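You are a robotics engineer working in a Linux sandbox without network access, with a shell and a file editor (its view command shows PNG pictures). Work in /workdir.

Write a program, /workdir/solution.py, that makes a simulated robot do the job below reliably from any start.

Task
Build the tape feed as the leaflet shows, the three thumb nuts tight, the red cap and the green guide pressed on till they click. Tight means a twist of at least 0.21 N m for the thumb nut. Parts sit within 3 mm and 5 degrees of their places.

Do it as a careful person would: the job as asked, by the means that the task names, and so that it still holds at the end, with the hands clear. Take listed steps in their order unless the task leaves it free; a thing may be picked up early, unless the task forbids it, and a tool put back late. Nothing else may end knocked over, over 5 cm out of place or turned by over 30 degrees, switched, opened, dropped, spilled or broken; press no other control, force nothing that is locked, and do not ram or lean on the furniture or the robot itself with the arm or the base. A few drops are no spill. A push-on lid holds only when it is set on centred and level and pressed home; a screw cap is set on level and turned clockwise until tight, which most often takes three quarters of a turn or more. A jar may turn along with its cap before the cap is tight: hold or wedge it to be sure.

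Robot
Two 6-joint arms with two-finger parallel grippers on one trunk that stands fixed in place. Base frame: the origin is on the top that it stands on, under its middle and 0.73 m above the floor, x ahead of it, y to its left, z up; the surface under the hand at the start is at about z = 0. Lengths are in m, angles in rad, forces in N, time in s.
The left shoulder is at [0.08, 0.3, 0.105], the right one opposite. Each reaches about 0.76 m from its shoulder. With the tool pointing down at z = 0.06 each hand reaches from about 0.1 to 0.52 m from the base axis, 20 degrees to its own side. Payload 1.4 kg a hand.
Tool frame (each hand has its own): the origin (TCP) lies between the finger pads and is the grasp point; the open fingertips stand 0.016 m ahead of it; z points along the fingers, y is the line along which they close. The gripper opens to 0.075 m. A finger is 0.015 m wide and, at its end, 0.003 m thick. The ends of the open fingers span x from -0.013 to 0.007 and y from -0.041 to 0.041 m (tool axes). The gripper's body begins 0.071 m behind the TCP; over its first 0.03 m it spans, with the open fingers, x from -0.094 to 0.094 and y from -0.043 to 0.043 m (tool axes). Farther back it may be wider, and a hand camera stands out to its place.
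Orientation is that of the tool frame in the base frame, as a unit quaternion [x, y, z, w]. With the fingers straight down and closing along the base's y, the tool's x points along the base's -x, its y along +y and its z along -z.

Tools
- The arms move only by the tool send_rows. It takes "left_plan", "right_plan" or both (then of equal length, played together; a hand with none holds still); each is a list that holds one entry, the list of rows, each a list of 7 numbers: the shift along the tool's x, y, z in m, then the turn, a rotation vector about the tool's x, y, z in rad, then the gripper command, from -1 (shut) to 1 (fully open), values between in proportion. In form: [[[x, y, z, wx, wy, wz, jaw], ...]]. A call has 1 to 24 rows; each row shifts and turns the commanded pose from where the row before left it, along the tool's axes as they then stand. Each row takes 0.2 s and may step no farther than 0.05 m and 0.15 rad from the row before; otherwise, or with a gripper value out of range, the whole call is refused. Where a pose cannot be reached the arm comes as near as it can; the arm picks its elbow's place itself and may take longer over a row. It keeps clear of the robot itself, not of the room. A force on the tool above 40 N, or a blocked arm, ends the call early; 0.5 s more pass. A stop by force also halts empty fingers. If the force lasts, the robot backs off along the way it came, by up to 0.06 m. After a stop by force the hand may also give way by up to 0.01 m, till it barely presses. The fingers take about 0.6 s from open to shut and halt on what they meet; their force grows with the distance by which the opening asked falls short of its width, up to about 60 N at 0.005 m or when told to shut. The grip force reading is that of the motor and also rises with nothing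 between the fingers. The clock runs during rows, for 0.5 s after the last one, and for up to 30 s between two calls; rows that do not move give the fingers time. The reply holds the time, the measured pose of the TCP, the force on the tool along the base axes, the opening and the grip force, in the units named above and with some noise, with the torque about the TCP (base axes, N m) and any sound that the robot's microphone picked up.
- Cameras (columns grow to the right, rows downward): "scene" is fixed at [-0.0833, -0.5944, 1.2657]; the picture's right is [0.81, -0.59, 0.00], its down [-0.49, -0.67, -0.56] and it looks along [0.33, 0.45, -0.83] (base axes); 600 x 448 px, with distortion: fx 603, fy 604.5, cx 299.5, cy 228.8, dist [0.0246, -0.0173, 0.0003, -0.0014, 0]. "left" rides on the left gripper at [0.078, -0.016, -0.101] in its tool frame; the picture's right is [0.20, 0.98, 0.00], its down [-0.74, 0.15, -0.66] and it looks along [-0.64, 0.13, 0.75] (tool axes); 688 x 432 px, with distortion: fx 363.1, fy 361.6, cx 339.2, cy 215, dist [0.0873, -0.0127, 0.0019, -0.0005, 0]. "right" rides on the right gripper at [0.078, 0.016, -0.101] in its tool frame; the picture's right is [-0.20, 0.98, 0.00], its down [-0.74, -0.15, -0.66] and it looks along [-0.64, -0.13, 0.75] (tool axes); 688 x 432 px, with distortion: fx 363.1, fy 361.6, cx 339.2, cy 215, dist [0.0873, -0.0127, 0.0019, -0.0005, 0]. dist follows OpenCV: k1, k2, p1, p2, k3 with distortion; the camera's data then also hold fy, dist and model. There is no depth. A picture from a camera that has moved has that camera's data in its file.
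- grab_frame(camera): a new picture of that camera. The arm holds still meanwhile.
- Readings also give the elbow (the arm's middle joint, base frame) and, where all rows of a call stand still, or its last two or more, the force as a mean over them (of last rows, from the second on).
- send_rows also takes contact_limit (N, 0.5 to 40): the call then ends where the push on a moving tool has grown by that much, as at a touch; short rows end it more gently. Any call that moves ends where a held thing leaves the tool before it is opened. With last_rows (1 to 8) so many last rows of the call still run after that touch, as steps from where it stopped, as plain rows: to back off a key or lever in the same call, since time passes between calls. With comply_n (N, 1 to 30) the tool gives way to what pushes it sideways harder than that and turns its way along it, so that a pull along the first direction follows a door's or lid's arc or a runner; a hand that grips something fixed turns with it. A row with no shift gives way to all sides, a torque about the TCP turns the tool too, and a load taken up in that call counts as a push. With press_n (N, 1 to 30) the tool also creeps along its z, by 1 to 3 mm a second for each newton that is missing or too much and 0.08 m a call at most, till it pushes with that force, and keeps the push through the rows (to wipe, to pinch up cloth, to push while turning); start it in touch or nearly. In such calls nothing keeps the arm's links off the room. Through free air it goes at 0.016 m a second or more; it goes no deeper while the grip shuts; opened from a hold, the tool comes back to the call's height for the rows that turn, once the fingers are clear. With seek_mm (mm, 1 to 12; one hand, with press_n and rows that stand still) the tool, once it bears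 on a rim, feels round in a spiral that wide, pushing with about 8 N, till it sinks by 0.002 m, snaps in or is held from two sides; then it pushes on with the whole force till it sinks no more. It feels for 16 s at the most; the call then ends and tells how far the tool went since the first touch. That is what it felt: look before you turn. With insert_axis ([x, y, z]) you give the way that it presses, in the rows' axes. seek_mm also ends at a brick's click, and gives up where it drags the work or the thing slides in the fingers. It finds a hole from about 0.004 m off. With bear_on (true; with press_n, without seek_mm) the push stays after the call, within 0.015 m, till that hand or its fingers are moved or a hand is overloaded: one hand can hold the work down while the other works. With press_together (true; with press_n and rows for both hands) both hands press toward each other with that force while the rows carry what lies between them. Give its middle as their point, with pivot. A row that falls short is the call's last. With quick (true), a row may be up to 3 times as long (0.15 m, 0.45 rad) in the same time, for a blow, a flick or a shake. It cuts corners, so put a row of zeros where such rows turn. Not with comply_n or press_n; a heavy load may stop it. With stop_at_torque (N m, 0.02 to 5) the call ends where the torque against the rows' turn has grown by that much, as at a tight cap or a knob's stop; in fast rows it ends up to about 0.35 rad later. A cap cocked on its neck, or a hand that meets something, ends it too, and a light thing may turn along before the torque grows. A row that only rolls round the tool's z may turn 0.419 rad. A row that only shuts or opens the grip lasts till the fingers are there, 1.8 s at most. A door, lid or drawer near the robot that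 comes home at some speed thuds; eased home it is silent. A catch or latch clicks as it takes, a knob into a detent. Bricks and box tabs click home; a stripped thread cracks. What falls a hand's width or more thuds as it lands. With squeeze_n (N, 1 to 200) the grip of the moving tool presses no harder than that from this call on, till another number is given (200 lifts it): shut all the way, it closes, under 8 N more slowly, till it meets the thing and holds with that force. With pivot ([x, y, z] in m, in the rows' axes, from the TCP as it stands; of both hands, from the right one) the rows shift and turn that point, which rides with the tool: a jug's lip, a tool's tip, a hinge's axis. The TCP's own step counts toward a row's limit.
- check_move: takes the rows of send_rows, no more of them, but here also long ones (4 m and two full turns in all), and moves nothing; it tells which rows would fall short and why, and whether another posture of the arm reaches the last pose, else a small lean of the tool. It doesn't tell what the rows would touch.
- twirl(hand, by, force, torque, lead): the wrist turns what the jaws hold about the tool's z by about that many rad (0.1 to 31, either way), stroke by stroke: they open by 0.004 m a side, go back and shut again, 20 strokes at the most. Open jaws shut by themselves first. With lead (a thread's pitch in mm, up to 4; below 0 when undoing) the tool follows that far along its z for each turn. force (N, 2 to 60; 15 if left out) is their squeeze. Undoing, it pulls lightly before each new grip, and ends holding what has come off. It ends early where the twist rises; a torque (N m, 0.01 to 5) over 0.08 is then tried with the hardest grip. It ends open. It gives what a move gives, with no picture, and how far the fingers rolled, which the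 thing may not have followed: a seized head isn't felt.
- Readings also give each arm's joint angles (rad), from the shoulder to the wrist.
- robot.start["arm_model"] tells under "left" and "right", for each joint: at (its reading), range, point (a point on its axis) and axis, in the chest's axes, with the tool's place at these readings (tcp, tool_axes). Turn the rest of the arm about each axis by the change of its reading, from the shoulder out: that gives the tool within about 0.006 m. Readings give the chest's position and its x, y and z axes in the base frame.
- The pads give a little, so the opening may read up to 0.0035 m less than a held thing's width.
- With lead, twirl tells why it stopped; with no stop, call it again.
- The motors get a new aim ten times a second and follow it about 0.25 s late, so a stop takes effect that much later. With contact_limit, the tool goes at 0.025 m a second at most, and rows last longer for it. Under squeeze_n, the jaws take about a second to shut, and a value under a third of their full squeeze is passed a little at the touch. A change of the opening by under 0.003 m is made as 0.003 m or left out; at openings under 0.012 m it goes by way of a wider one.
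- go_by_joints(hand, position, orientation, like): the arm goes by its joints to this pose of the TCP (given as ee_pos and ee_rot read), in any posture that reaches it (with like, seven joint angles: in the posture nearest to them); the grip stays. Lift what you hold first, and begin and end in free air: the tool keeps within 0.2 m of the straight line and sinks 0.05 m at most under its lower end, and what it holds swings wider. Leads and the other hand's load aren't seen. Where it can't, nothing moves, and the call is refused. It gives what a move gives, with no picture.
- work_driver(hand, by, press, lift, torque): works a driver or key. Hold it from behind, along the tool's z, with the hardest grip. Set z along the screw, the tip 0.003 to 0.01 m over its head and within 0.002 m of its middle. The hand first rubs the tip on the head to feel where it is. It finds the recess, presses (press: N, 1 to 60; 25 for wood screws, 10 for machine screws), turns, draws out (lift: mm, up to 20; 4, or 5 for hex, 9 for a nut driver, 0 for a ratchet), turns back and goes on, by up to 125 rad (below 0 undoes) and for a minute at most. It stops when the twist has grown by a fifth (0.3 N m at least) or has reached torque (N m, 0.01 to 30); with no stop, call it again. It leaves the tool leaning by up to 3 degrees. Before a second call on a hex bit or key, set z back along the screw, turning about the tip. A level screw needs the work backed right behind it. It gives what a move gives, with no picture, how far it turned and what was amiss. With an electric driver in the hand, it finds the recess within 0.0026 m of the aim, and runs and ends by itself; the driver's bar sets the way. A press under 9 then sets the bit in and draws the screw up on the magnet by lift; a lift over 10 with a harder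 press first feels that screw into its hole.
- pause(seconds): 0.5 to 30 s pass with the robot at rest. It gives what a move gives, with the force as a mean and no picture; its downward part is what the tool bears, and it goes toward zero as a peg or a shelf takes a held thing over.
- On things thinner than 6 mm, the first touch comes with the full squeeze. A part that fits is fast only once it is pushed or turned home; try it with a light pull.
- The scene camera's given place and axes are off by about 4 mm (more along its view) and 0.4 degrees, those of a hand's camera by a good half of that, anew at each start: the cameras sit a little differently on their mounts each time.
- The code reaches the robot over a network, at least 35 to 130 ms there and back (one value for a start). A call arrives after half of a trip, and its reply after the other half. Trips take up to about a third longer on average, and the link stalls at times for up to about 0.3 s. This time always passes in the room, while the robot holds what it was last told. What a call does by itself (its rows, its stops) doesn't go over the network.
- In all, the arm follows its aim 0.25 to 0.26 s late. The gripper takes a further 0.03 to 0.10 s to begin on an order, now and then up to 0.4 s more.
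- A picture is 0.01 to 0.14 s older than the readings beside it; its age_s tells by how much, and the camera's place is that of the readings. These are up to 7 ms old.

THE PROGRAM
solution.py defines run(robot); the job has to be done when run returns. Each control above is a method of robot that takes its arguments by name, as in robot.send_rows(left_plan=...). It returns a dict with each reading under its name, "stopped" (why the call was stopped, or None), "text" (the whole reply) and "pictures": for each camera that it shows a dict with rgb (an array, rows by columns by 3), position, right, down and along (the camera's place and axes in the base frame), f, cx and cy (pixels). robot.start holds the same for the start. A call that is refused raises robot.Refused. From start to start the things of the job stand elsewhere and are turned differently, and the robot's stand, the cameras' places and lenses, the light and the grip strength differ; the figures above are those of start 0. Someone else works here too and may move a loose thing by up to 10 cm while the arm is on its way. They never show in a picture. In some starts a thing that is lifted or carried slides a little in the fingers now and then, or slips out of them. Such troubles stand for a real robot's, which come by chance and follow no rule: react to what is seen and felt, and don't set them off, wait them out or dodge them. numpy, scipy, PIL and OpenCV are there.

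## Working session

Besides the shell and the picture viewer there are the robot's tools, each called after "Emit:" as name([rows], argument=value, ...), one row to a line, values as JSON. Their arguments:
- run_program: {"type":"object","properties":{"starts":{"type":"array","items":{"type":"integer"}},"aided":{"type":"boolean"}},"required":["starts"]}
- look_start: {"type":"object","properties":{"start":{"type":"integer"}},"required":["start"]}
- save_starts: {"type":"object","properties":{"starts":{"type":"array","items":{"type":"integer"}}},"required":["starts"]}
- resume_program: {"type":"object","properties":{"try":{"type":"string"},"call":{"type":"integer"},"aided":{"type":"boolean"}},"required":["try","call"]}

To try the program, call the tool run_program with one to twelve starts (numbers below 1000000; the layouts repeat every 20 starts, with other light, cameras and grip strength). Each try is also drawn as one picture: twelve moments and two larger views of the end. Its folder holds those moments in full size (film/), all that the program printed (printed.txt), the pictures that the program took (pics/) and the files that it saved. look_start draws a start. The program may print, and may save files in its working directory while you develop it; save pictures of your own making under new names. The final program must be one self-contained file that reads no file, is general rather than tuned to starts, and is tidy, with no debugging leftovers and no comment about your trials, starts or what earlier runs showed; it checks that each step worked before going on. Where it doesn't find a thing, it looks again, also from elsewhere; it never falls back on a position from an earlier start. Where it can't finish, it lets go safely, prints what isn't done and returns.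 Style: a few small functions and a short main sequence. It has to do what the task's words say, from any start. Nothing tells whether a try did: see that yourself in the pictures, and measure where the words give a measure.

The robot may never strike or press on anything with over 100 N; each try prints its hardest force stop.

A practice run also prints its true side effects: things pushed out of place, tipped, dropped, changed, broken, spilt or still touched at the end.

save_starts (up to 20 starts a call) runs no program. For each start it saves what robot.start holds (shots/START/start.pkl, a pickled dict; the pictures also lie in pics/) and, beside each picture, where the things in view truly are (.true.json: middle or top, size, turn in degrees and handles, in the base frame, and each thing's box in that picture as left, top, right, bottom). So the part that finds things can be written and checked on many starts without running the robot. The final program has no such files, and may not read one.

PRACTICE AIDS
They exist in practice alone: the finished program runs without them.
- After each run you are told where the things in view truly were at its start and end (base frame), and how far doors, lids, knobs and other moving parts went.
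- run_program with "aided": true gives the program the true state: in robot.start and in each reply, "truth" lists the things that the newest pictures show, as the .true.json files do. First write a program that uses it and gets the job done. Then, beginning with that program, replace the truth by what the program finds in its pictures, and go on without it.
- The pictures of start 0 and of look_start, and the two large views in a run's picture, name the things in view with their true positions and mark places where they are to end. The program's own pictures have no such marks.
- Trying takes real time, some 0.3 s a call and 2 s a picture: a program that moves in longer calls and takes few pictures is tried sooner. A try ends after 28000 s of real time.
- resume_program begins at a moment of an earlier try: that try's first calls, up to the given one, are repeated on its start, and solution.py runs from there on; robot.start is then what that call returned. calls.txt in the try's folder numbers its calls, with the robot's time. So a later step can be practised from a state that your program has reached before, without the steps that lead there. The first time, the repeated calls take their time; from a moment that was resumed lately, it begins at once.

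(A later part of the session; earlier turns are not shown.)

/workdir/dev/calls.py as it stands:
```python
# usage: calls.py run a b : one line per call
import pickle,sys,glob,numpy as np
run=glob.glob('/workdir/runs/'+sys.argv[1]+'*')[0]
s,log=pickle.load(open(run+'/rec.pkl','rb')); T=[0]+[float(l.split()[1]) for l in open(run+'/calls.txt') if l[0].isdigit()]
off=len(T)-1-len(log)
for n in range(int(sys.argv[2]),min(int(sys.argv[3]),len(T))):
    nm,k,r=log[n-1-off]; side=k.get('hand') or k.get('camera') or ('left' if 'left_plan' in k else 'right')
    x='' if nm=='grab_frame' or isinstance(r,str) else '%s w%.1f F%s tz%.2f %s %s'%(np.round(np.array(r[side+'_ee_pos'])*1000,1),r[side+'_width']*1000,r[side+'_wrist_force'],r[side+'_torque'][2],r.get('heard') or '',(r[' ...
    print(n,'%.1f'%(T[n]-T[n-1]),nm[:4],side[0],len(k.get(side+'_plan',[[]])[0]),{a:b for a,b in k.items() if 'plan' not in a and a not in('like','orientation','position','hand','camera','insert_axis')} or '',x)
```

```bash
cd /workdir; cat dev/src/80_skills.py dev/src/90_main.py
```

```text
# ---------------------------------------------------------------- handling

FREE_RUN = 240      # poses of a stroke, an eighth of a radian apart, that a nut just started surely turns freely


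def travel(bench, arm, goal, jaw=None):
    """Takes a hand to a pose, on the shortest of several paths that clears everything."""
    if bench.working is not arm:
        park(bench, bench.working)
        bench.working = arm
    arm.reset()
    terrain, start, end = bench.terrain(), arm.tool, arm.joints(goal)
    jaw = arm.jaw if jaw is None else jaw

    def risk(aims):
        total = 0
        for a, b in zip([arm.q, *aims], aims):
            count = int(np.abs(b - a).max() / 0.06) + 1
            for q in np.linspace(b, a, count, endpoint=False):
                tool = arm.actual(q, 0, arm.error)
                room = min([headroom(arm, terrain, tool, max(jaw, arm.width), 6, q)]
                           + [terrain.headroom(carry(part.pose, part.kind.skin[::3]), 8) for part in arm.held(tool)])
                total += (1 + 2000 * max(0.012 - room, 0)) * np.abs(b - a).max() / count
        return total

    paths = []
    for level in (0.1, 0.13, 0.17):
        up, over = (arm.joints(raised(tool, max(level - tool[2, 3], 0))) for tool in (start, goal))
        drawn_in = [np.r_[q[0], arm.overview(0)[1:4], q[4:]] for q in (up, over)]
        paths += [[up, up, over, over, end], [up, *drawn_in, over, over, end]]
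    path = min(paths, key=risk)
    arm.lead(path[:2])
    arm.jaw = jaw
    arm.play(path[2:])
    if np.abs(arm.q - end).max() > 0.1:
        raise Setback("the hand did not get there")


def park(bench, arm):
    travel(bench, arm, arm.actual(arm.overview(70), 0, arm.error), 0)


def peer(bench, place, tilt, arms=()):
    """A picture of a place, taken from near by and from a side where nothing is in the way."""
    terrain, ways = bench.terrain(), []
    for arm, yaw, more in itertools.product(arms or bench.arms, range(0, 360, 20), (0, 15, 30)):
        tool = pointing(place, yaw * DEG, (tilt + more) * DEG) @ pose((0, 0, -0.09))
        lift = max(0, 0.01 - headroom(arm, terrain, tool, 0, 6))
        q = arm.rough_joints(raised(tool, lift))
        if lift < 0.05 and arm.slack(q) > 0.06:
            ray = np.linspace(place, (raised(tool, lift) @ arm.mount)[:3, 3], 40)[4:]
            cost = 200 * max(0, 0.012 - terrain.headroom(ray, 4)) + 10 * lift + more / 15 + 0.3 * np.abs(q - arm.q).max()
            ways.append((cost + (arm is not bench.working), arm, raised(tool, lift)))
    _, arm, tool = min(ways, key=lambda way: way[0], default=(0, bench.working, None))
    if ways:
        travel(bench, arm, tool, 0)
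    return bench.look(arm)


def close_in(bench, arm, part, pick):
    """Brings the open hand over a part; returns the part and the stance as they are from close by."""
    for _ in range(3):
        planned = part.pose @ pick.grasp
        back = raised(planned @ pose((0, 0, -0.03)), 0.02)
        lift = 5 * MM - headroom(arm, bench.terrain(), back, pick.opening, 4)
        travel(bench, arm, raised(back, max(lift, 0)), pick.opening)
        view = bench.look(arm)
        if part.mounted:
            break
        bench.review(view)
        seen = [other for other in bench.loose if other.kind is part.kind and norm(other.place - part.place) < 0.015]
        if not seen or not (pick := pick_stance(arm, bench.around(part := seen[0]), part, pick.grasp, 2 * MM)):
            raise Setback(f"the {part.kind.name} does not lie as expected")
        off = twist(planned, part.pose @ pick.grasp)
        if norm(off[:3]) < 4 * MM and norm(off[3:]) < 10 * DEG:
            break
    return part, pick


def take_hold(bench, move):
    arm, bench.last_seen[move.part.kind] = move.arm, move.part.place
    part, pick = close_in(bench, arm, replace(move.part), move.pick)
    goal = raised(part.pose @ pick.grasp, pick.lift)
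    over = pose(0.035 * unit((0, 0, 1) - goal[:3, 1] * goal[2, 1])) @ goal
    arm.jaw = pick.opening
    arm.settle(over, 1.5 * MM, 2)
    arm.slide(over, goal, 0.4)
    bench.loose = [other for other in bench.loose if not same_place(other, part)]
    bench.origin = Seat(part.kind, part.pose)
    arm.heard = ""
    arm.grip(goal, part.kind.squeeze)
    pad = part.pose @ pick.grasp @ PAD
    slip = twist(pad, arm.tool @ PAD) * (1, 0, 1, 0, 1, 0)
    arm.kind, arm.hold, arm.span = part.kind, PAD @ inv(pad @ step(slip)) @ part.pose, part.kind.span(pick.grasp)
    check_hold(arm)


def check_hold(arm):
    if not arm.gripping:
        setback = Setback(f"the {arm.kind.name} is not in the fingers")
        let_go(arm)
        raise setback


def let_go(arm, rise=0.045):
    arm.release(LET_GO)
    arm.send()
    arm.rise(rise)


def spot_in_hand(bench, arm):
    """Takes a picture; returns the pose in which it shows the held part between the fingers, and how sure that is."""
    check_hold(arm)
    view = bench.look(arm, arm.held(arm.tool))
    frame, around = view.tool @ PAD, bodies_of(bench.built)

    def fitted(x, z, pitch):
        part = Part(arm.kind, frame @ pose((x * MM, 0, z * MM), (0, pitch * DEG, 0)) @ inv(PAD) @ arm.hold)
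        match = fit(part.bodies, frame, spread_of((2, 0.4, 2), (1.5, 3, 1.5)), view, around, 8)
        hold = inv(view.tool) @ frame @ step(match.shift) @ inv(frame) @ part.pose
        change = twist(arm.hold, hold)
        return hold, match.support - 10 * norm(change[:3]) - 0.2 * norm(change[3:])

    best = fitted(0, 0, 0)
    if best[1] < 0.6:
        others = [fitted(*start) for start in itertools.product((-5, 0, 5), (0, 5), (-30, -15, 0, 15, 30))]
        best = max([best, *others], key=lambda pair: pair[1])
    return best


def line_up(bench, arm, seat, put, above, within):
    """Brings the held part just over its seat; returns the stance for the way in which it is really held."""
    for _ in range(3):
        like = max(seat.kind.alike, key=lambda like: np.trace(like.T @ put.grasp @ arm.hold))
        travel(bench, arm, raised(seat.pose @ like @ inv(arm.hold), seat.depth + 0.02))
        hold, _ = spot_in_hand(bench, arm)
        change = twist(arm.hold, hold)
        if norm(change[:3]) < 6 * MM and norm(change[3:]) < 8 * DEG:
            arm.settle(raised(seat.pose @ like @ inv(hold), seat.depth + above), within, 3)
            return replace(put, grasp=like @ inv(hold))
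        arm.hold = hold
        if not (put := put_stance(arm, bench.terrain(), seat, inv(hold))):
            break
    raise Setback(f"the {seat.kind.name} has slid in the fingers")


def lower(arm, goal, low):
    """Lowers the held part to a height over its seat; returns by how much it falls short."""
    high = (arm.tool - goal)[2, 3]
    if high > low:
        arm.slide(raised(goal, high), raised(goal, low), 0.1 if high - low < 0.017 else 0.3)
    return (arm.tool - goal)[2, 3] - low


def dip(arm, seat, goal, side):
    """Tips a corner of the held peg into its socket, draws it against the far walls and sets it upright."""
    tip = seat.pose[:3, 3] + (0, 0, seat.depth - seat.kind.height / 2)
    onward = np.cross(goal[:3, 1], (0, 0, 1))
    along = unit(np.copysign(1, onward @ goal[:3, 2]) * onward + side * goal[:3, 1])
    across = np.cross((0, 0, 1), along)
    way = [pose(tip + (ahead * along + aside * across + (0, 0, up)) * MM, tilt * DEG * across)
           @ pose(-tip) @ raised(goal, seat.depth) for ahead, aside, up, tilt in
           [(-3.5, 0, 7, 17), (-3.5, 0, 2, 17), (-3.5, 0, -4, 17), (-2, 4, -4, 17), (0, -4, -4, 17), (3, 4, -4, 17),
            (6, -3, -4, 17), (8, 0, -4, 17), (7, 0, -5, 8), (5, 0, -6, 0), (2, 2, -7, -2), (0, -2, -7, 0), (0, 0, -7, 0)]]
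    arm.settle(way[0], 1.2 * MM, 2)
    arm.follow(way, 0.3)


def enter(arm, seat, goal, attempt):
    """Sets the held part on the tip of its pin and, if it does not sink, feels round with a light push."""
    low, short = seat.depth - 7 * MM, 2.5 * MM if seat.kind not in FAST else 4 * MM
    if seat.kind is GUIDE:
        dip(arm, seat, goal, (-1) ** attempt)
    elif lower(arm, goal, low) > short:
        arm.follow([pose((2 + 0.8 * attempt) * MM * np.sin(a / 6) * np.array([np.cos(a), np.sin(a), 0])) @ raised(goal, low)
                    for a in np.linspace(0, 6 * np.pi, 22)])
    return (arm.tool - goal)[2, 3] - low < short + 0.5 * MM


def turn(arm, tools, pace=1):
    """Goes along a stroke, from the pose that the tool is nearest to."""
    tools = tools[np.abs(arm.rough_joints(tools) - arm.q).max(1).argmin():]
    arm.follow([arm.tool, *tools[::-pace][::-1]], pace, quick=pace > 1)


def start_thread(arm, seat, goal):
    """Turns the nut on the tip of its pin; tells whether it then holds against a light pull."""
    turn(arm, stroke(arm, seat, raised(goal, seat.depth - 7 * MM)))
    before = arm.tool
    arm.rise(7 * MM)
    return (arm.tool - before)[2, 3] < 3 * MM


def tighten(arm, seat, free):
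    """Runs the held nut down, by free poses at once and then in steps that shrink as the twist grows.

    Tells whether it came tight. The twist is read at rest; the fewer readings, the higher they have to be.
    """
    tools = seat.pose @ NUT.alike @ NUT.grasps[1, 0]
    way = stroke(arm, seat, tools[np.abs(arm.rough_joints(tools) - arm.q).max(1).argmin()])
    twists, at = [0.25], len(way)
    for _ in range(120):
        if at == len(way):
            arm.release(ROOMY)
            turn(arm, way[::-1], 3)
            arm.set_jaw(0)
            at = 1
        steps = min(max(free, int(np.clip(4.8 - 12 * twists[-1], 1, 4))), len(way) - at)
        at, free = at + steps, free - steps
        turn(arm, way[:at], 3)
        twists.append(arm.twist)
        if not arm.gripping:
            break
        if any(sum(twists[-n:]) > 0.27 * n + 0.11 * n ** 0.5 for n in (1, 2, 4, 8)):
            return True
    return False


def mount(bench, arm, seat, put):
    """Threads the held part on its pin, or into its socket."""
    if seat.kind is NUT:
        first = stroke(arm, seat, raised(seat.pose @ put.grasp, seat.depth))[:3][-1]
        put = replace(put, grasp=inv(seat.pose) @ raised(first, -seat.depth))
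    for attempt in range(4):
        put = line_up(bench, arm, seat, put, {GUIDE: 10, BRIDGE: 8}.get(seat.kind, 4) * MM, 0.8 * MM)
        goal = seat.pose @ put.grasp
        sank = enter(arm, seat, goal, attempt)
        if seat.kind is NUT:
            if start_thread(arm, seat, goal):
                return put
        elif sank or arm.clicked:
            hold, support = spot_in_hand(bench, arm)
            if support < 0.6 or seat.bears(Part(seat.kind, arm.tool @ hold)) or arm.clicked:
                return put
        arm.rise(0.02)
    raise Setback(f"the {seat.kind.name} does not go on")


def find_on_seat(bench, view, seat):
    """The part that the view shows on a seat, or higher up on its pin, or None."""
    around = placed(FIXTURE) + bodies_of(bench.built)
    spread = spread_of((3, 3, 0.7) if seat.kind is REEL else (0.6, 0.6, 3), (6, 6, 1) if seat.kind is CAP else (2, 2, 1))
    best = Part(seat.kind, seat.pose, 0.45)
    for height in np.arange(0, seat.depth, 4 * MM):
        start = raised(seat.pose, height)
        match = fit(Part(seat.kind, start).bodies, start, spread, view, around)
        if match.length > 40 and height + match.shift[2] > -2.5 * MM and match.support > best.score + 0.1 * (height > 0):
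            best = Part(seat.kind, start @ step(match.shift), match.support, mounted=True)
    return best if best.mounted else None


def centre(bench, arm, seat):
    """Shifts the held part, which no pin guides, to the middle of its seat."""
    for _ in range(3):
        part = find_on_seat(bench, bench.look(arm, arm.held(arm.tool)), seat)
        if not part or seat.offset(part)[0] < 1.2 * MM:
            break
        arm.settle(pose(seat.pose[:3, 3] - part.place + (0, 0, MM)) @ arm.tool, 0.7 * MM, 3)


def drive_home(bench, arm, seat, put, fresh):
    """Takes a mounted part down to its seat; tells whether it is fast there, as far as it has to be."""
    if seat.kind in FAST:
        with suppress(Setback):
            if seat.kind is NUT:
                return tighten(arm, seat, FREE_RUN * fresh)
            for rows in (12, 24):
                if not arm.clicked:
                    arm.press(28, rows)
        return arm.clicked
    goal = raised(arm.tool, (seat.pose @ put.grasp - arm.tool)[2, 3])
    if lower(arm, goal, put.lift) > 4 * MM:
        arm.settle(raised(goal, put.lift), 1.4 * MM, 2)
        if (arm.tool - goal)[2, 3] - put.lift > max(seat.depth - 12 * MM, 8 * MM):
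            raise Setback(f"the {seat.kind.name} has missed its pin")
    if seat.kind is REEL:
        centre(bench, arm, seat)
    return True


def install(bench, move):
    arm, seat, put = move.arm, move.seat, move.put
    if fresh := not (move.part.mounted and seat.bears(move.part)):
        arm.rise(0.03)
        put = mount(bench, arm, seat, put)
    fast = drive_home(bench, arm, seat, put, fresh)
    let_go(arm, 0.02)
    part = find_on_seat(bench, bench.look(arm, [Part(seat.kind, seat.pose)]), seat)
    arm.rise(max(0, seat.pose[2, 3] + seat.depth + 0.035 - arm.tool[2, 3]))
    for tilt in (10, 30):
        if not (fast and arm.clicked or part and seat.holds(part)):
            part = find_on_seat(bench, peer(bench, seat.pose[:3, 3], tilt), seat) or part
    if fast and (arm.clicked or (seat.holds(part) if part else seat.kind is NUT)):
        return bench.built.append(Part(seat.kind, part.pose if part and seat.kind is REEL else seat.pose))
    if part or seat.kind is CAP:        # a cap that sits askew is hard to make out; the fingers will tell
        bench.loose.append(part or Part(CAP, raised(seat.pose, 2 * MM), 0.5, mounted=True))
    bench.last_seen[seat.kind] = seat.pose[:3, 3]
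    raise Setback(f"the {seat.kind.name} is not home")


def set_aside(bench, arm, seat, put):
    leaning = Seat(seat.kind, rest(Part(seat.kind, seat.pose @ put.grasp @ arm.hold)).pose)
    put = line_up(bench, arm, leaning, replace(put, grasp=inv(arm.hold)), 12 * MM, 2.5 * MM)
    lower(arm, leaning.pose @ put.grasp, put.lift)
    let_go(arm)
    bench.loose.append(Part(seat.kind, seat.pose, 0.6))


def free_hand(bench):
    """Sets down whatever the working hand still holds."""
    arm = bench.working
    if not arm.kind:
        return
    bench.last_seen[arm.kind] = arm.tool[:3, 3]
    check_hold(arm)
    terrain, part = bench.terrain(), arm.held(arm.tool)[0]
    arm.rise(max(0, 0.02 - terrain.headroom(carry(part.pose, part.kind.skin))))
    for spare in [*spare_seats(terrain, part, part.place, pose(turn=part.pose[:3, :3])), bench.origin]:
        if put := put_stance(arm, terrain, spare, inv(arm.hold)):
            return set_aside(bench, arm, spare, put)
    arm.rise(min(0, 2 * MM - terrain.headroom(carry(arm.tool @ arm.hold, part.kind.skin))))
    let_go(arm)


def search(bench, seats, tilt):
    """Looks for the first seat's parts, first where one was last seen; pauses whenever all of them are known."""
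    kind = seats[0].kind
    last = bench.last_seen.get(kind, seats[0].pose[:3, 3])
    last = np.r_[last[:2], bench.ground.height(last, 10)]
    pins = [seat for seat in seats if seat.kind is kind]
    places = [last, *(part.place for part in bench.loose if part.kind.solids is kind.solids)]
    if bench.vain_searches.count(kind) <= 2 * bench.lacks(kind):
        grid = [np.array([x, y, 0]) for x in (-0.13, 0.1) for y in np.arange(-0.45, 0.5, 0.15)]
        places += sorted([seat.pose[:3, 3] for seat in pins] + grid, key=lambda place: norm(place - last))
    for place in places:
        if not bench.lacks(kind):
            yield
        view = peer(bench, place, tilt)
        for seat in pins:
            if norm((place - seat.pose[:3, 3])[:2]) < 0.02 and not any(map(seat.covers, bench.loose)):
                bench.loose += filter(None, [find_on_seat(bench, view, seat)])
        bench.review(view)
    bench.vain_searches.append(kind)
    yield


# ---------------------------------------------------------------- the job


def on(pin, kind, foot, hollow=0):
    """The seat on a pin of a part whose hole begins that far above its foot."""
    x, y, top = PINS[pin]
    return Seat(kind, pose(np.array([x, y, foot]) * MM) @ inv(kind.foot), (top - foot - hollow) * MM)


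ROLLER_PINS, PILLARS = ("far pin", "middle pin", "near pin"), ("far pillar", "near pillar")
LEAFLET_STEPS = [
    [*(on(pin, SPACER, DECK) for pin in ROLLER_PINS), on("spindle", RING, DECK)],
    [on("spindle", PLATTER, DECK + 10)],
    [on("spindle", REEL, DECK + 13)],
    [on("spindle", COVER, DECK + 20, hollow=12.5)],
    [on("middle pin", RUBBER, DECK + 10)],
    [on("far pin", ROLLER, DECK + 10), on("near pin", ROLLER, DECK + 10)],
    [on(pin, SLEEVE, DECK) for pin in PILLARS],
    [Seat(BRIDGE, pose((0, -0.048, (DECK + 42) * MM)), (PINS["far pillar"][2] - DECK - 38) * MM)],
    [on("spindle", NUT, DECK + 49), *(on(pin, NUT, DECK + 46) for pin in PILLARS)],
    [Seat(GUIDE, pose((0, -0.152, (DECK + 19.5) * MM)), 10 * MM), on("middle pin", CAP, DECK + 46)],
]


def parts_for(bench, seat):
    parts = [part for part in bench.loose if part.kind is seat.kind]
    return [part for part in parts if part.mounted and seat.covers(part)] or [part for part in parts if not part.mounted]


def next_move(bench, seats, tilt):
    """The easiest move towards the first seat; failing that, after a search, one that clears a neighbour away."""
    seat = seats[0]
    for _ in search(bench, seats, tilt):
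        if move := cheapest(plan(bench, part, seat) for part in parts_for(bench, seat)):
            return move
    if not parts_for(bench, seat):
        raise Setback(f"the {seat.kind.name} is not to be seen")
    pairs = itertools.product([*parts_for(bench, seat), Part(seat.kind, seat.pose)], bench.loose)
    for part, other in sorted(pairs, key=lambda pair: gap(*pair)):
        later = next(later for seats in LEAFLET_STEPS for later in seats if later.kind is other.kind)
        if other is not part and not other.mounted and gap(part, other) < 0.08 and (move := plan(bench, other, later, False)):
            return move
    raise Setback(f"there is no way to the {seat.kind.name}")


def empty_seats(bench, seats):
    return [seat for seat in seats if not any(map(seat.covers, bench.built))]


def fill(bench, seats):
    """Fills the seats of one step of the leaflet; tells whether that worked."""
    for tilt in [20, 0, 35] * (3 + 2 * len(seats)):
        if not (seats := empty_seats(bench, seats)):
            break
        try:
            free_hand(bench)
            move = next_move(bench, seats, tilt)
            take_hold(bench, move)
            if move.seat is seats[0]:
                install(bench, move)
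            else:
                move.arm.rise(0.03)
                set_aside(bench, move.arm, move.seat, move.put)
        except Setback as setback:
            print(f"Trying anew: {setback}.")
            bench.working.mishaps.append(bench.working.q)
            seats.append(seats.pop(0))
    return not empty_seats(bench, seats)


def run(robot):
    bench = Bench(robot)
    for arm in bench.arms[::-1]:
        with suppress(Setback):
            peer(bench, np.array(PINS["middle pin"]) * (MM, MM, 0), 20, [arm])
    done = all(fill(bench, seats) for seats in LEAFLET_STEPS)
    for tidy_up in (free_hand, free_hand, lambda bench: park(bench, bench.working)):
        with suppress(Setback):
            tidy_up(bench)
    left = [seat.kind.name for seats in LEAFLET_STEPS for seat in empty_seats(bench, seats)]
    print("The tape feed is built." if done else f"Not built in: {', '.join(left)}.")
```

```bash
cd /workdir; cat dev/src/40_arm.py; cat dev/src/55_parts.py
```

```text
# ---------------------------------------------------------------- the arms

OPEN = 0.075
LAG = np.array([3.5, 8, 7, 4.5, 4.5, 4]) * 1e-3     # by which friction keeps a moving joint behind its aim
SHAKE = LAG * (2, -2, 2, -2, 2, 2)                  # stirs every joint, but the tool only a little
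# What the readings miss (joint zeros, sag, play, the stand, the tool, and a local rest): means and standard deviations.
EXPECTED = np.r_[[0] * 6, 0, -7, -6, -21, -33, 0, [0] * 10, -13, [0] * 13] * 1e-3
UNKNOWN = np.r_[25, 15, 15, 50, 30, 45, [7] * 6, [1.5] * 6, 10, 10, 4, 8, 8, 20,
                [0.7] * 3, [3] * 3, [0.5] * 3, [2] * 3] * 1e-3
FLIP = np.diag([-1.0, 1, -1])


class Setback(Exception):
    """A step did not work; it is planned anew from what is seen."""


class Chain:
    """Kinematics of an arm: a swing, three joints in one plane, the wrist's yaw and its roll."""

    def __init__(self, model, chest):
        at, self.limits, points, axes = (np.delete(model[k], 2, 0) for k in ("at", "range", "point", "axis"))
        wrist = points[5] + axes[5] * ((points[4] - points[5]) @ axes[5])
        flat = [complex(p[2], norm((p - points[0])[:2])) for p in (*points[1:4], wrist)]
        self.foot = points[0] * (1, 1, 0) + chest
        self.shoulder = flat[0]
        self.links = np.diff(flat) * np.exp(-1j * np.cumsum(at[1:4]))
        self.limits += (0.025, -0.025)
        self.limits[2, 0] = 0.3 - np.angle(self.links[1] / self.links[0])
        self.wrist = np.array(model["tool_axes"]) @ (wrist - model["tcp"])

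    def forward(self, q):
        flat = self.shoulder + self.links @ np.exp(1j * np.cumsum(q[1:4]))
        swing = pose(self.foot, (0, 0, -q[0])) @ pose((flat.imag, 0, flat.real), (0, q[1:4].sum() - np.pi, 0))
        hand = pose(turn=(q[4] - np.pi / 2, 0, 0)) @ pose(turn=(0, 0, q[5])) @ pose(-FLIP @ self.wrist, FLIP)
        return swing @ hand

    def joints(self, tool):
        """Joint angles for one pose or many; out of reach, those of the stretched arm."""
        x, y, z = (tool[..., :3, :3] @ self.wrist + tool[..., :3, 3] - self.foot).T
        swing = -np.arctan2(y, x)
        rows = (tool[..., :3, :3] @ FLIP).T
        level = (rows[:, 0] + 1j * rows[:, 1]) * np.exp(1j * swing)
        pitch = np.arctan2(level[2].real, rows[2, 2]) + np.pi
        upper, fore, last = self.links
        span = z + 1j * np.hypot(x, y) - self.shoulder - last * np.exp(1j * pitch)
        bend = (abs(span) ** 2 - abs(upper) ** 2 - abs(fore) ** 2) / (2 * abs(upper * fore))
        elbow = np.arccos(np.clip(bend, -1, 1)) - np.angle(fore / upper)
        lift = np.angle(span / (upper + fore * np.exp(1j * elbow)))
        return np.array([swing, lift, elbow, pitch - lift - elbow, np.arccos(np.clip(level[2].imag, -1, 1)),
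                         np.arctan2(level[0].imag, level[1].imag)]).T

    def levers(self, q):
        """The torque of the hand's weight about each joint, as a share of the largest."""
        heights = [carry(self.forward(q + d), np.array([-0.02, 0, -0.13]))[2] for d in np.eye(7, 6) * 1e-4]
        return (heights[:6] - heights[6]) / 1e-4 / 0.3


def find_mount(view, told, width):
    """The camera's pose on the hand, from where its view shows the fingers."""
    def fitted(shift):
        view.camera = told @ pose(np.array(shift) * MM)
        match = fit(fingers(width, sections=3), view.camera, spread_of(5, 0.3), view, reach=12)
        return match.support, view.camera @ inv(step(match.shift))

    return max(map(fitted, itertools.product((-4, 0, 4), (-4, 0, 4), (-6, 0, 6))), key=lambda pair: pair[0])[1]


class Arm:
    """An arm with its camera. A Kalman filter learns from every picture where the tool truly is."""

    def __init__(self, robot, side):
        self.robot, self.side = robot, side
        self.chain = Chain(robot.start["arm_model"][side], robot.start["chest position"])
        self.error, self.doubt = EXPECTED, np.diag(UNKNOWN ** 2)
        self.base, self.jaw, self.bias, self.rows, self.heard = EYE, OPEN, np.zeros(6), [], ""
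        self.kind = self.hold = self.span = None        # of the held part: its pose in the tool's frame, and its width
        self.mishaps = []                   # postures in which a step went wrong
        self.note(robot.start)
        self.command = self.seen_at = self.q
        view = View(robot.start["pictures"][side])
        self.mount = view.camera = find_mount(view, inv(self.chain.forward(self.q)) @ view.camera, self.width)
        grey = np.array([carry(where, solid.middle) for solid, where in fingers(self.width, sections=3)[2::3]])
        grey = view.project(grey)[:, None] + np.mgrid[-15:16:3, -15:16:3].reshape(2, -1).T
        self.gain = 45 / np.median(view.sample(grey), axis=(0, 1))

    def note(self, reply):
        turn = Rotation.from_quat(reply[f"{self.side}_ee_rot"]).as_matrix()
        self.q = self.chain.joints(pose(reply[f"{self.side}_ee_pos"], turn))
        self.width, self.twist = reply[f"{self.side}_width"], reply[f"{self.side}_torque"][2]
        self.reply, self.heard = reply, reply.get("heard") or self.heard
        return reply

    @property
    def clicked(self):
        return ("snap" in self.heard or "click" in self.heard) and "pop" not in self.heard

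    def posture(self):
        """The joint readings, and to which side the motors take up their play."""
        return self.q, np.clip((self.command - self.q) / 0.005, -1, 1)

    def actual(self, q, play, error):
        q = q + error[:6] + error[6:12] * self.chain.levers(q) + error[12:18] * play
        return self.base @ step(error[18:24]) @ self.chain.forward(q) @ step(error[24:30] + error[30:])

    @property
    def tool(self):
        return self.actual(*self.posture(), self.error)

    def held(self, tool):
        return [Part(self.kind, tool @ self.hold)] if self.kind else []

    @property
    def limits(self):
        """The lowest and the highest joint readings; the stops lie at true angles."""
        low, high = self.chain.limits.T
        return np.maximum(low, low - self.error[:6]), np.minimum(high, high - self.error[:6])

    def slack(self, q):
        low, high = self.limits
        return np.minimum(q - low, high - q).min(-1)

    def rough_joints(self, tools):
        error = self.error
        tools = inv(self.base @ step(error[18:24])) @ tools @ inv(step(error[24:30] + error[30:]))
        return self.chain.joints(tools) - error[:6]

    def joints(self, tool):
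        """The joint readings at which the tool truly has that pose, or comes near it."""
        q, (low, high) = self.rough_joints(tool), self.limits
        q -= self.error[6:12] * self.chain.levers(q)
        q[1:4] += max(low[2] - q[2], 0) * np.array([-0.5, 1, -0.5])     # out of reach, the hand draws in but stays as high
        return np.clip(q, low, high)

    def snap(self):
        view = View(self.robot.grab_frame(camera=self.side)["pictures"][self.side], self.gain)
        view.arm, view.posture, view.width = self, self.posture(), self.width
        return self.aim(view)

    def aim(self, view):
        view.tool = self.actual(*view.posture, self.error)
        view.camera, view.hand = view.tool @ self.mount, fingers(view.width, view.tool)
        return view

    def learn(self, view, measure):
        """Corrects the tool's pose in the view; measure turns its covariance into a Match of the world."""
        fade = np.ones(len(UNKNOWN))
        fade[30:] = np.exp(-norm(view.posture[0] - self.seen_at) / 0.4)
        self.error, self.seen_at = self.error * fade, view.posture[0]
        self.doubt = self.doubt * np.outer(fade, fade) + np.diag((1 - fade ** 2) * UNKNOWN ** 2)
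        tool = self.aim(view).tool
        slopes = np.array([twist(tool, self.actual(*view.posture, self.error + d))
                           for d in np.eye(len(UNKNOWN)) * 1e-5]).T / 1e-5
        spread = slopes @ self.doubt @ slopes.T
        match = measure(spread)
        gain = self.doubt @ slopes.T @ np.linalg.inv(spread)
        self.error = self.error + gain @ twist(step(match.shift), EYE)
        self.doubt = self.doubt - gain @ (spread - match.spread) @ gain.T
        self.aim(view)
        return match

    def align(self, view, landmarks, blockers=()):
        """Learns from the landmarks in a view. If they fit badly, it doubts what it knew and searches more widely."""
        def measure(spread, starts=np.zeros((1, 6))):
            reach = np.clip(1000 * np.sqrt(spread.diagonal() @ (16, 16, 16, 0.3, 0.3, 0.3)), 5, 20)
            return max((fit(landmarks, view.tool, spread, view, blockers, reach, np.linalg.cholesky(spread) @ start)
                        for start in starts), key=lambda match: match.support)

        known = self.error, self.doubt
        match = self.learn(view, measure)
        if match.support < 0.5 and match.length > 300:
            learnt = (self.error, self.doubt) if match.support > 0.4 else known
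            self.error, self.doubt = known[0], known[1] + np.diag((0.3 * UNKNOWN) ** 2)
            wider = self.learn(view, lambda spread: measure(spread, np.r_[np.eye(7, 6), -np.eye(6)]))
            if wider.support > max(match.support + 0.1, 0.5):
                return wider
            self.error, self.doubt = learnt
            self.aim(view)
        return match

    def lead(self, aims, pace=1.0):
        """Lines up the rows that take the command through the joint aims."""
        for aim in aims:
            for n in itertools.count(1):
                way = [self.chain.forward(q) for q in np.linspace(self.command, aim, n + 1)]
                steps = np.array([twist(a, b) for a, b in zip(way, way[1:])])
                if (norm(steps.reshape(-1, 2, 3), axis=2) < np.array([0.04, 0.14]) * pace).all():
                    break
            self.rows += [[*row, 2 * self.jaw / OPEN - 1] for row in steps.round(9).tolist()]
            self.command = aim

    def send(self, **options):
        rows, self.rows = self.rows, []
        for i in range(0, len(rows), 24):
            reply = self.note(self.robot.send_rows(**{f"{self.side}_plan": [rows[i:i + 24]]}, **options))
            if reply["stopped"] or any("out of reach" in key for key in reply):
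                self.reset()
                if reply["stopped"]:
                    raise Setback(reply["stopped"])
                break
        return reply

    def play(self, aims, pace=1.0, **options):
        self.lead([*aims, aims[-1], aims[-1]], pace)
        return self.send(**options)

    def reset(self):
        """Makes the command known again: it drifts while the arm waits, and some calls move it."""
        tool = self.chain.forward(self.q)
        with suppress(self.robot.Refused):
            self.note(self.robot.go_by_joints(hand=self.side, position=tool[:3, 3].tolist(),
                                              orientation=Rotation.from_matrix(tool[:3, :3]).as_quat().tolist(),
                                              like=self.reply[f"{self.side}_joint angles"]))
            self.command, self.bias = self.chain.joints(tool), np.zeros(6)

    def follow(self, tools, pace=1.0, **options):
        """Moves the tool through poses that lie close together, leading each joint by its lag."""
        aims = np.array([self.joints(tool) for tool in tools]) + self.bias
        moves = np.diff(aims, axis=0)
        ahead = np.clip(5 * moves / (np.abs(moves).max(1, keepdims=True) + 1e-9), -1, 1)
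        led = aims[1:] + ahead * (LAG - self.error[12:18])
        self.lead([*led, led[-1], led[-1], aims[-1]], pace)
        return self.send(**options)

    def slide(self, start, goal, pace=0.5):
        way = twist(start, goal)
        n = int(max(norm(way[:3]) / 0.012, norm(way[3:]) / 0.1)) + 1
        self.follow([start @ step(way * i / n) for i in range(n + 1)], pace)

    def rise(self, height):
        self.slide(self.tool, raised(self.tool, height))

    def settle(self, goal, within, tries):
        """Shakes the joints free of their friction until the tool rests at the goal."""
        aim = self.joints(goal)
        for _ in range(tries):
            if norm((goal - self.tool)[:3, 3] * (1, 1, 0.35)) < within:
                break
            self.play([aim + self.bias + SHAKE * s for s in (1, -0.85, 0.7, -0.55, 0.4, -0.2, 0)])
            self.bias = self.bias + 0.5 * np.clip(aim - self.q, -1.5 * LAG, 1.5 * LAG)

    def set_jaw(self, width):
        """Lines up the rows in which the fingers open or shut."""
        self.jaw = min(width, OPEN)
        self.lead([self.command] * 2)

    def grip(self, goal, squeeze):
        """Shuts the fingers; where the hand has come to rest too high or too low, it makes up for that and grips anew."""
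        opening = self.jaw
        for last in (False, False, True):
            self.set_jaw(0)
            self.send(squeeze_n=squeeze)
            miss = (goal - self.tool)[2, 3]
            if last or abs(miss) < 3 * MM:
                break
            self.set_jaw(opening)
            self.lead([self.chain.joints(raised(self.chain.forward(self.command), np.clip(miss, -5 * MM, 5 * MM)))] * 3)

    @property
    def gripping(self):
        return abs(self.width - self.span + MM) < 3.5 * MM

    def release(self, more):
        """Lines up the rows in which the hand stops pushing and then opens by that much."""
        self.kind = None
        self.lead([self.q] * 2)
        self.set_jaw(max(self.width, self.span) + more)

    def press(self, force, rows):
        self.lead([self.command] * rows)
        self.send(press_n=force, insert_axis=(-self.tool[2, :3]).tolist())
        self.reset()

    def overview(self, swing):
        """Joint angles at which the camera looks down from high up, the arm swung outward by some degrees."""
        s = 1 if self.side == "left" else -1
        return np.array([-s * swing * DEG, 0.12, 1.62, 1.3, np.pi / 2 - 0.5 * s, 1.42 * s])

    def sweep(self):
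        """Stops at postures from which the camera sees this arm's half of the table, then parks."""
        for swing in np.arange(92 if self.side == "left" else 50, -35, -21):
            self.play([self.overview(swing)])
            yield
        self.play([self.overview(70)])


GROUND = Terrain(placed([BOARD, PLATE, *STAND[:3]]))


def overlies(block, points, margin=0):
    """Which points lie straight above or below an upright box."""
    return (np.abs(points - block.middle) < np.ptp(block.corners, axis=0) / 2 + margin)[..., :2].all(-1)


class Sight:
    """The paint at every few pixels of a view, where neither the hand nor the given bodies are in the way."""

    def __init__(self, view, bodies, stride=3):
        self.view, self.stride = view, stride
        self.pixels = np.mgrid[4:view.size[1] - 4:stride, 4:view.size[0] - 4:stride][::-1].transpose(1, 2, 0)
        self.points = view.cast(self.pixels, -5 * MM).reshape(*self.pixels.shape[:2], 3)
        self.open = overlies(TABLE, view.cast(self.pixels, 0.035)).reshape(self.pixels.shape[:2])
        self.open[self.open] = view.sees(self.points[self.open], bodies)
        logs = np.log(view.sample(self.pixels) + 3)
        table = np.array([*PAINTS.values(), *SHADED.values()])
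        width = 0.07 + 0.12 * norm(table[:, :2], axis=1)
        misfit = (norm(logs[..., None, ::2] - logs[..., None, 1:2] - table[:, :2], axis=3) / width) ** 2
        hue = misfit[..., :len(PAINTS)].argmin(2)
        level = logs.mean(2) - np.median(np.r_[(logs.mean(2) - table[hue, 2])[self.open & (hue < 2)], 5.14])
        misfit += ((np.clip(level, -1.1, 0.3)[..., None] - table[:, 2]) / 0.25) ** 2 + 4 * np.log(width)
        names, ground = np.array([*PAINTS, *SHADED]), view.cast(self.pixels, 0.016).reshape(*hue.shape, 1, 3)
        misfit += 9 * (names == "table") * overlies(BOARD, ground, -12 * MM)
        misfit += np.where(overlies(PLATE, ground, 4 * MM), 2 * (names == "light") * (table[:, 2] < 0), 9 * (names == "plate"))
        self.paint = names[misfit.argmin(2)]

    def covered(self, part, points, margin=0):
        eye = self.view.camera[:3, 3]
        back = inv(part.bodies[0][1])
        points, eye = carry(back, points), carry(back, eye)
        return np.any([solid.hides(points, eye, margin) for solid in part.kind.solids], axis=0)

    def around(self, part, scale=1.3):
        """Index of some hundred samples round the part."""
        size = scale * part.kind.radius * self.view.focal[0] / max(norm(part.place - self.view.camera[:3, 3]), 0.05)
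        middle, size = (self.view.project(part.place)[::-1] - 4) / self.stride, 1.25 * size / self.stride
        return tuple(slice(max(int(m - size), 0), max(int(m + size) + 2, 0), int(size / 14) + 1) for m in middle)

    def compare(self, part):
        """How well the part's silhouette and paint agree, and the shift from one to the other."""
        window = self.around(part)
        free = self.open[window]
        patches = cv2.connectedComponents(np.uint8(np.pad(np.isin(self.paint[window], part.kind.paints) & free, 1)))[1]
        points, patches = self.points[window][free], patches[1:-1, 1:-1][free]
        shape = self.covered(part, points) if len(points) else free[free]
        near = norm(np.cross(part.place - self.view.camera[:3, 3], unit(points - self.view.camera[:3, 3])), axis=1)
        eye, ends = (carry(inv(part.pose), p) for p in (self.view.camera[:3, 3], points))
        face = eye + (ends - eye) * ((np.sign(eye[2]) * part.kind.height / 2 - eye[2]) / (ends - eye)[:, 2:])
        solid = norm(face[:, :2], axis=1) >= part.kind.solids[0].bore
        shape &= solid
        blob = np.isin(patches, patches[shape & (patches > 0)]) & (near < 1.25 * part.kind.radius) & solid
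        if not shape.any() or not blob.any():
            return 0, np.zeros(3)
        pixels = self.pixels[window][free]
        seen, expected = self.view.cast([pixels[blob].mean(0), pixels[shape].mean(0)], part.place[2])
        return (shape & blob).sum() / (shape | blob).sum(), seen - expected

    def strike(self, part):
        """Leaves the part's silhouette out from now on."""
        window = tuple(slice(s.start, s.stop) for s in self.around(part))
        free = self.open[window]
        if free.any():
            free[free.copy()] = ~self.covered(part, self.points[window][free], 1.2 * MM)


def rest(part):
    """Lowers or lifts the part onto the ground."""
    skin = part.kind.skin @ part.pose[:3, :3].T
    part.pose = raised(part.pose, (GROUND.height(part.place + 0.8 * skin) - part.place[2] - skin[:, 2]).max())
    return part


def downhill(place, radius):
    """Direction of the step in the ground near a place, or None."""
    offsets = np.array(circle(radius, 0))
    heights = GROUND.height(place + offsets)
    return unit((heights.mean() - heights) @ offsets) if np.ptp(heights) > MM else None


def roller_kind(view, part, blockers):
    """Tells the rubber roller from the others by the colour of its waist, where that shows."""
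    waist = carry(part.pose, np.vstack([circle(12.5, z) for z in (-6, 0, 6)]) * MM)
    waist = waist[view.sees(waist, part.bodies + blockers)]
    if len(waist) < 22:
        return part.kind
    red, green, _ = np.median(view.sample(view.project(waist)[None])[0], axis=0)
    return RUBBER if red > 1.28 * green else ROLLER


def refine(sight, part, blockers):
    """The part fitted to the edges in the sight, how well its paint agrees, and how well its edges."""
    level = min(norm(part.pose[2, :3] - turn[2, :3]) for turn in part.kind.attitudes) < 0.03
    spread = spread_of((3, 3, 0.7), (0.5, 0.5, 10)) if level else spread_of((3, 3, 2), 8)
    frame = pose(part.place)
    match = fit(part.bodies, frame, spread, sight.view, blockers, 5)
    part = Part(part.kind, frame @ step(match.shift) @ inv(frame) @ part.pose)
    shown = sight.view.sees(carry(part.pose, part.kind.skin[::5]), blockers).mean()
    overlap = sight.compare(part)[0]
    part.score = overlap * (0.3 + 0.7 * match.support) * (0.35 + 0.65 * shown) + 0.04 * level
    if part.kind in (ROLLER, RUBBER) and part.score > 0.5:
        part.kind = roller_kind(sight.view, part, blockers)
    return part, overlap, match.support


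def guesses(sight, kind, pixel):
    """Poses of a kind near a pixel, rated by their silhouettes."""
    def slid(part, steps):
        for _ in range(steps):
            part.score, shift = sight.compare(rest(part))
            part.pose = pose(shift) @ part.pose
        return part

    place = sight.view.cast(pixel, 0.01 + kind.height / 2)[0]
    first = slid(Part(kind, pose(place) @ kind.rests[0]), 4)
    if first.score < (0.12 if len(kind.attitudes) > 7 else 0.3):
        return []
    down = downhill(first.place, kind.radius)
    tips = [EYE] if down is None else [pose(turn=np.cross((0, 0, 1), down) * angle)
                                      for angle in np.arange(0, 1, 0.25) * min(1, 0.02 / kind.radius) ** 1.2]
    turns = [tip @ turn for tip in tips for turn in kind.attitudes[:None if tip is tips[0] else 18 if kind is GUIDE else 1]]
    return [slid(Part(kind, pose(first.place) @ turn), 3) for turn in turns]


def detect(sight, kinds, blockers):
    """The parts of these kinds that the sight shows."""
    found = []
    for paint in dict.fromkeys(kind.paints[0] for kind in kinds):
        tried = np.zeros(sight.open.shape, np.uint8)
        for _ in range(12):
            mask = cv2.morphologyEx(np.uint8(sight.paint == paint), cv2.MORPH_CLOSE, np.ones((3, 3))) * sight.open
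            depth = cv2.distanceTransform(mask, cv2.DIST_L2, 3) * (tried == 0)
            seed = np.unravel_index(depth.argmax(), depth.shape)
            if depth[seed] < 1.9:
                break
            cv2.circle(tried, tuple(map(int, seed[::-1])), int(2 * depth[seed] + 2), 1, -1)
            rated = [part for kind in kinds if kind.paints[0] == paint for part in guesses(sight, kind, sight.pixels[seed])]
            rated = sorted((part for part in rated if part.score > 0.4), key=lambda part: -part.score)[:6]
            best = max((refine(sight, part, blockers)[0] for part in rated), key=lambda part: part.score, default=None)
            if best and best.score > 0.5:
                found.append(best)
                sight.strike(best)
    return found
```

```bash
cd /workdir/dev; export OMP_NUM_THREADS=1 OPENBLAS_NUM_THREADS=1; python3 calls.py 033_start187 550 562
```

```text
550 3.4 send r 9  [333.8  84.7  87.2] w14.8 F[0.4, 0.2, -0.2] tz-0.01  
551 2.4 send r 9  [333.   84.7  86.5] w14.8 F[1.0, 0.4, 0.4] tz-0.01  
552 2.3 send r 9  [333.5  86.   79.7] w14.8 F[-1.4, -0.7, 0.7] tz0.00  
553 5.5 send r 24  [333.9  85.4  75.6] w14.8 F[-1.3, -0.3, 0.4] tz-0.03  
554 0.1 grab r 0  
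555 6.5 send r 12 {'press_n': 28} [334.4  88.4  70.4] w14.8 F[-6.7, -21.8, 21.0] tz0.01  
556 0.9 go_b r 0  [334.   87.9  73.1] w14.8 F[-0.7, -1.9, 1.0] tz0.00  
557 5.4 send r 24 {'press_n': 28} [335.8  89.5  64.2] w14.8 F[-8.5, -24.3, 27.7] tz0.15  
558 0.8 go_b r 0  [335.8  89.1  71. ] w14.8 F[0.2, 0.2, 2.8] tz0.30 snap 
559 1.6 send r 4  [335.8  88.5  71.2] w22.9 F[-0.8, -0.4, -0.3] tz-0.02 pop 
560 1.6 send r 5  [335.1  88.2  89.1] w22.9 F[-0.2, 0.1, -0.1] tz0.00  
561 0.1 grab r 0  
```

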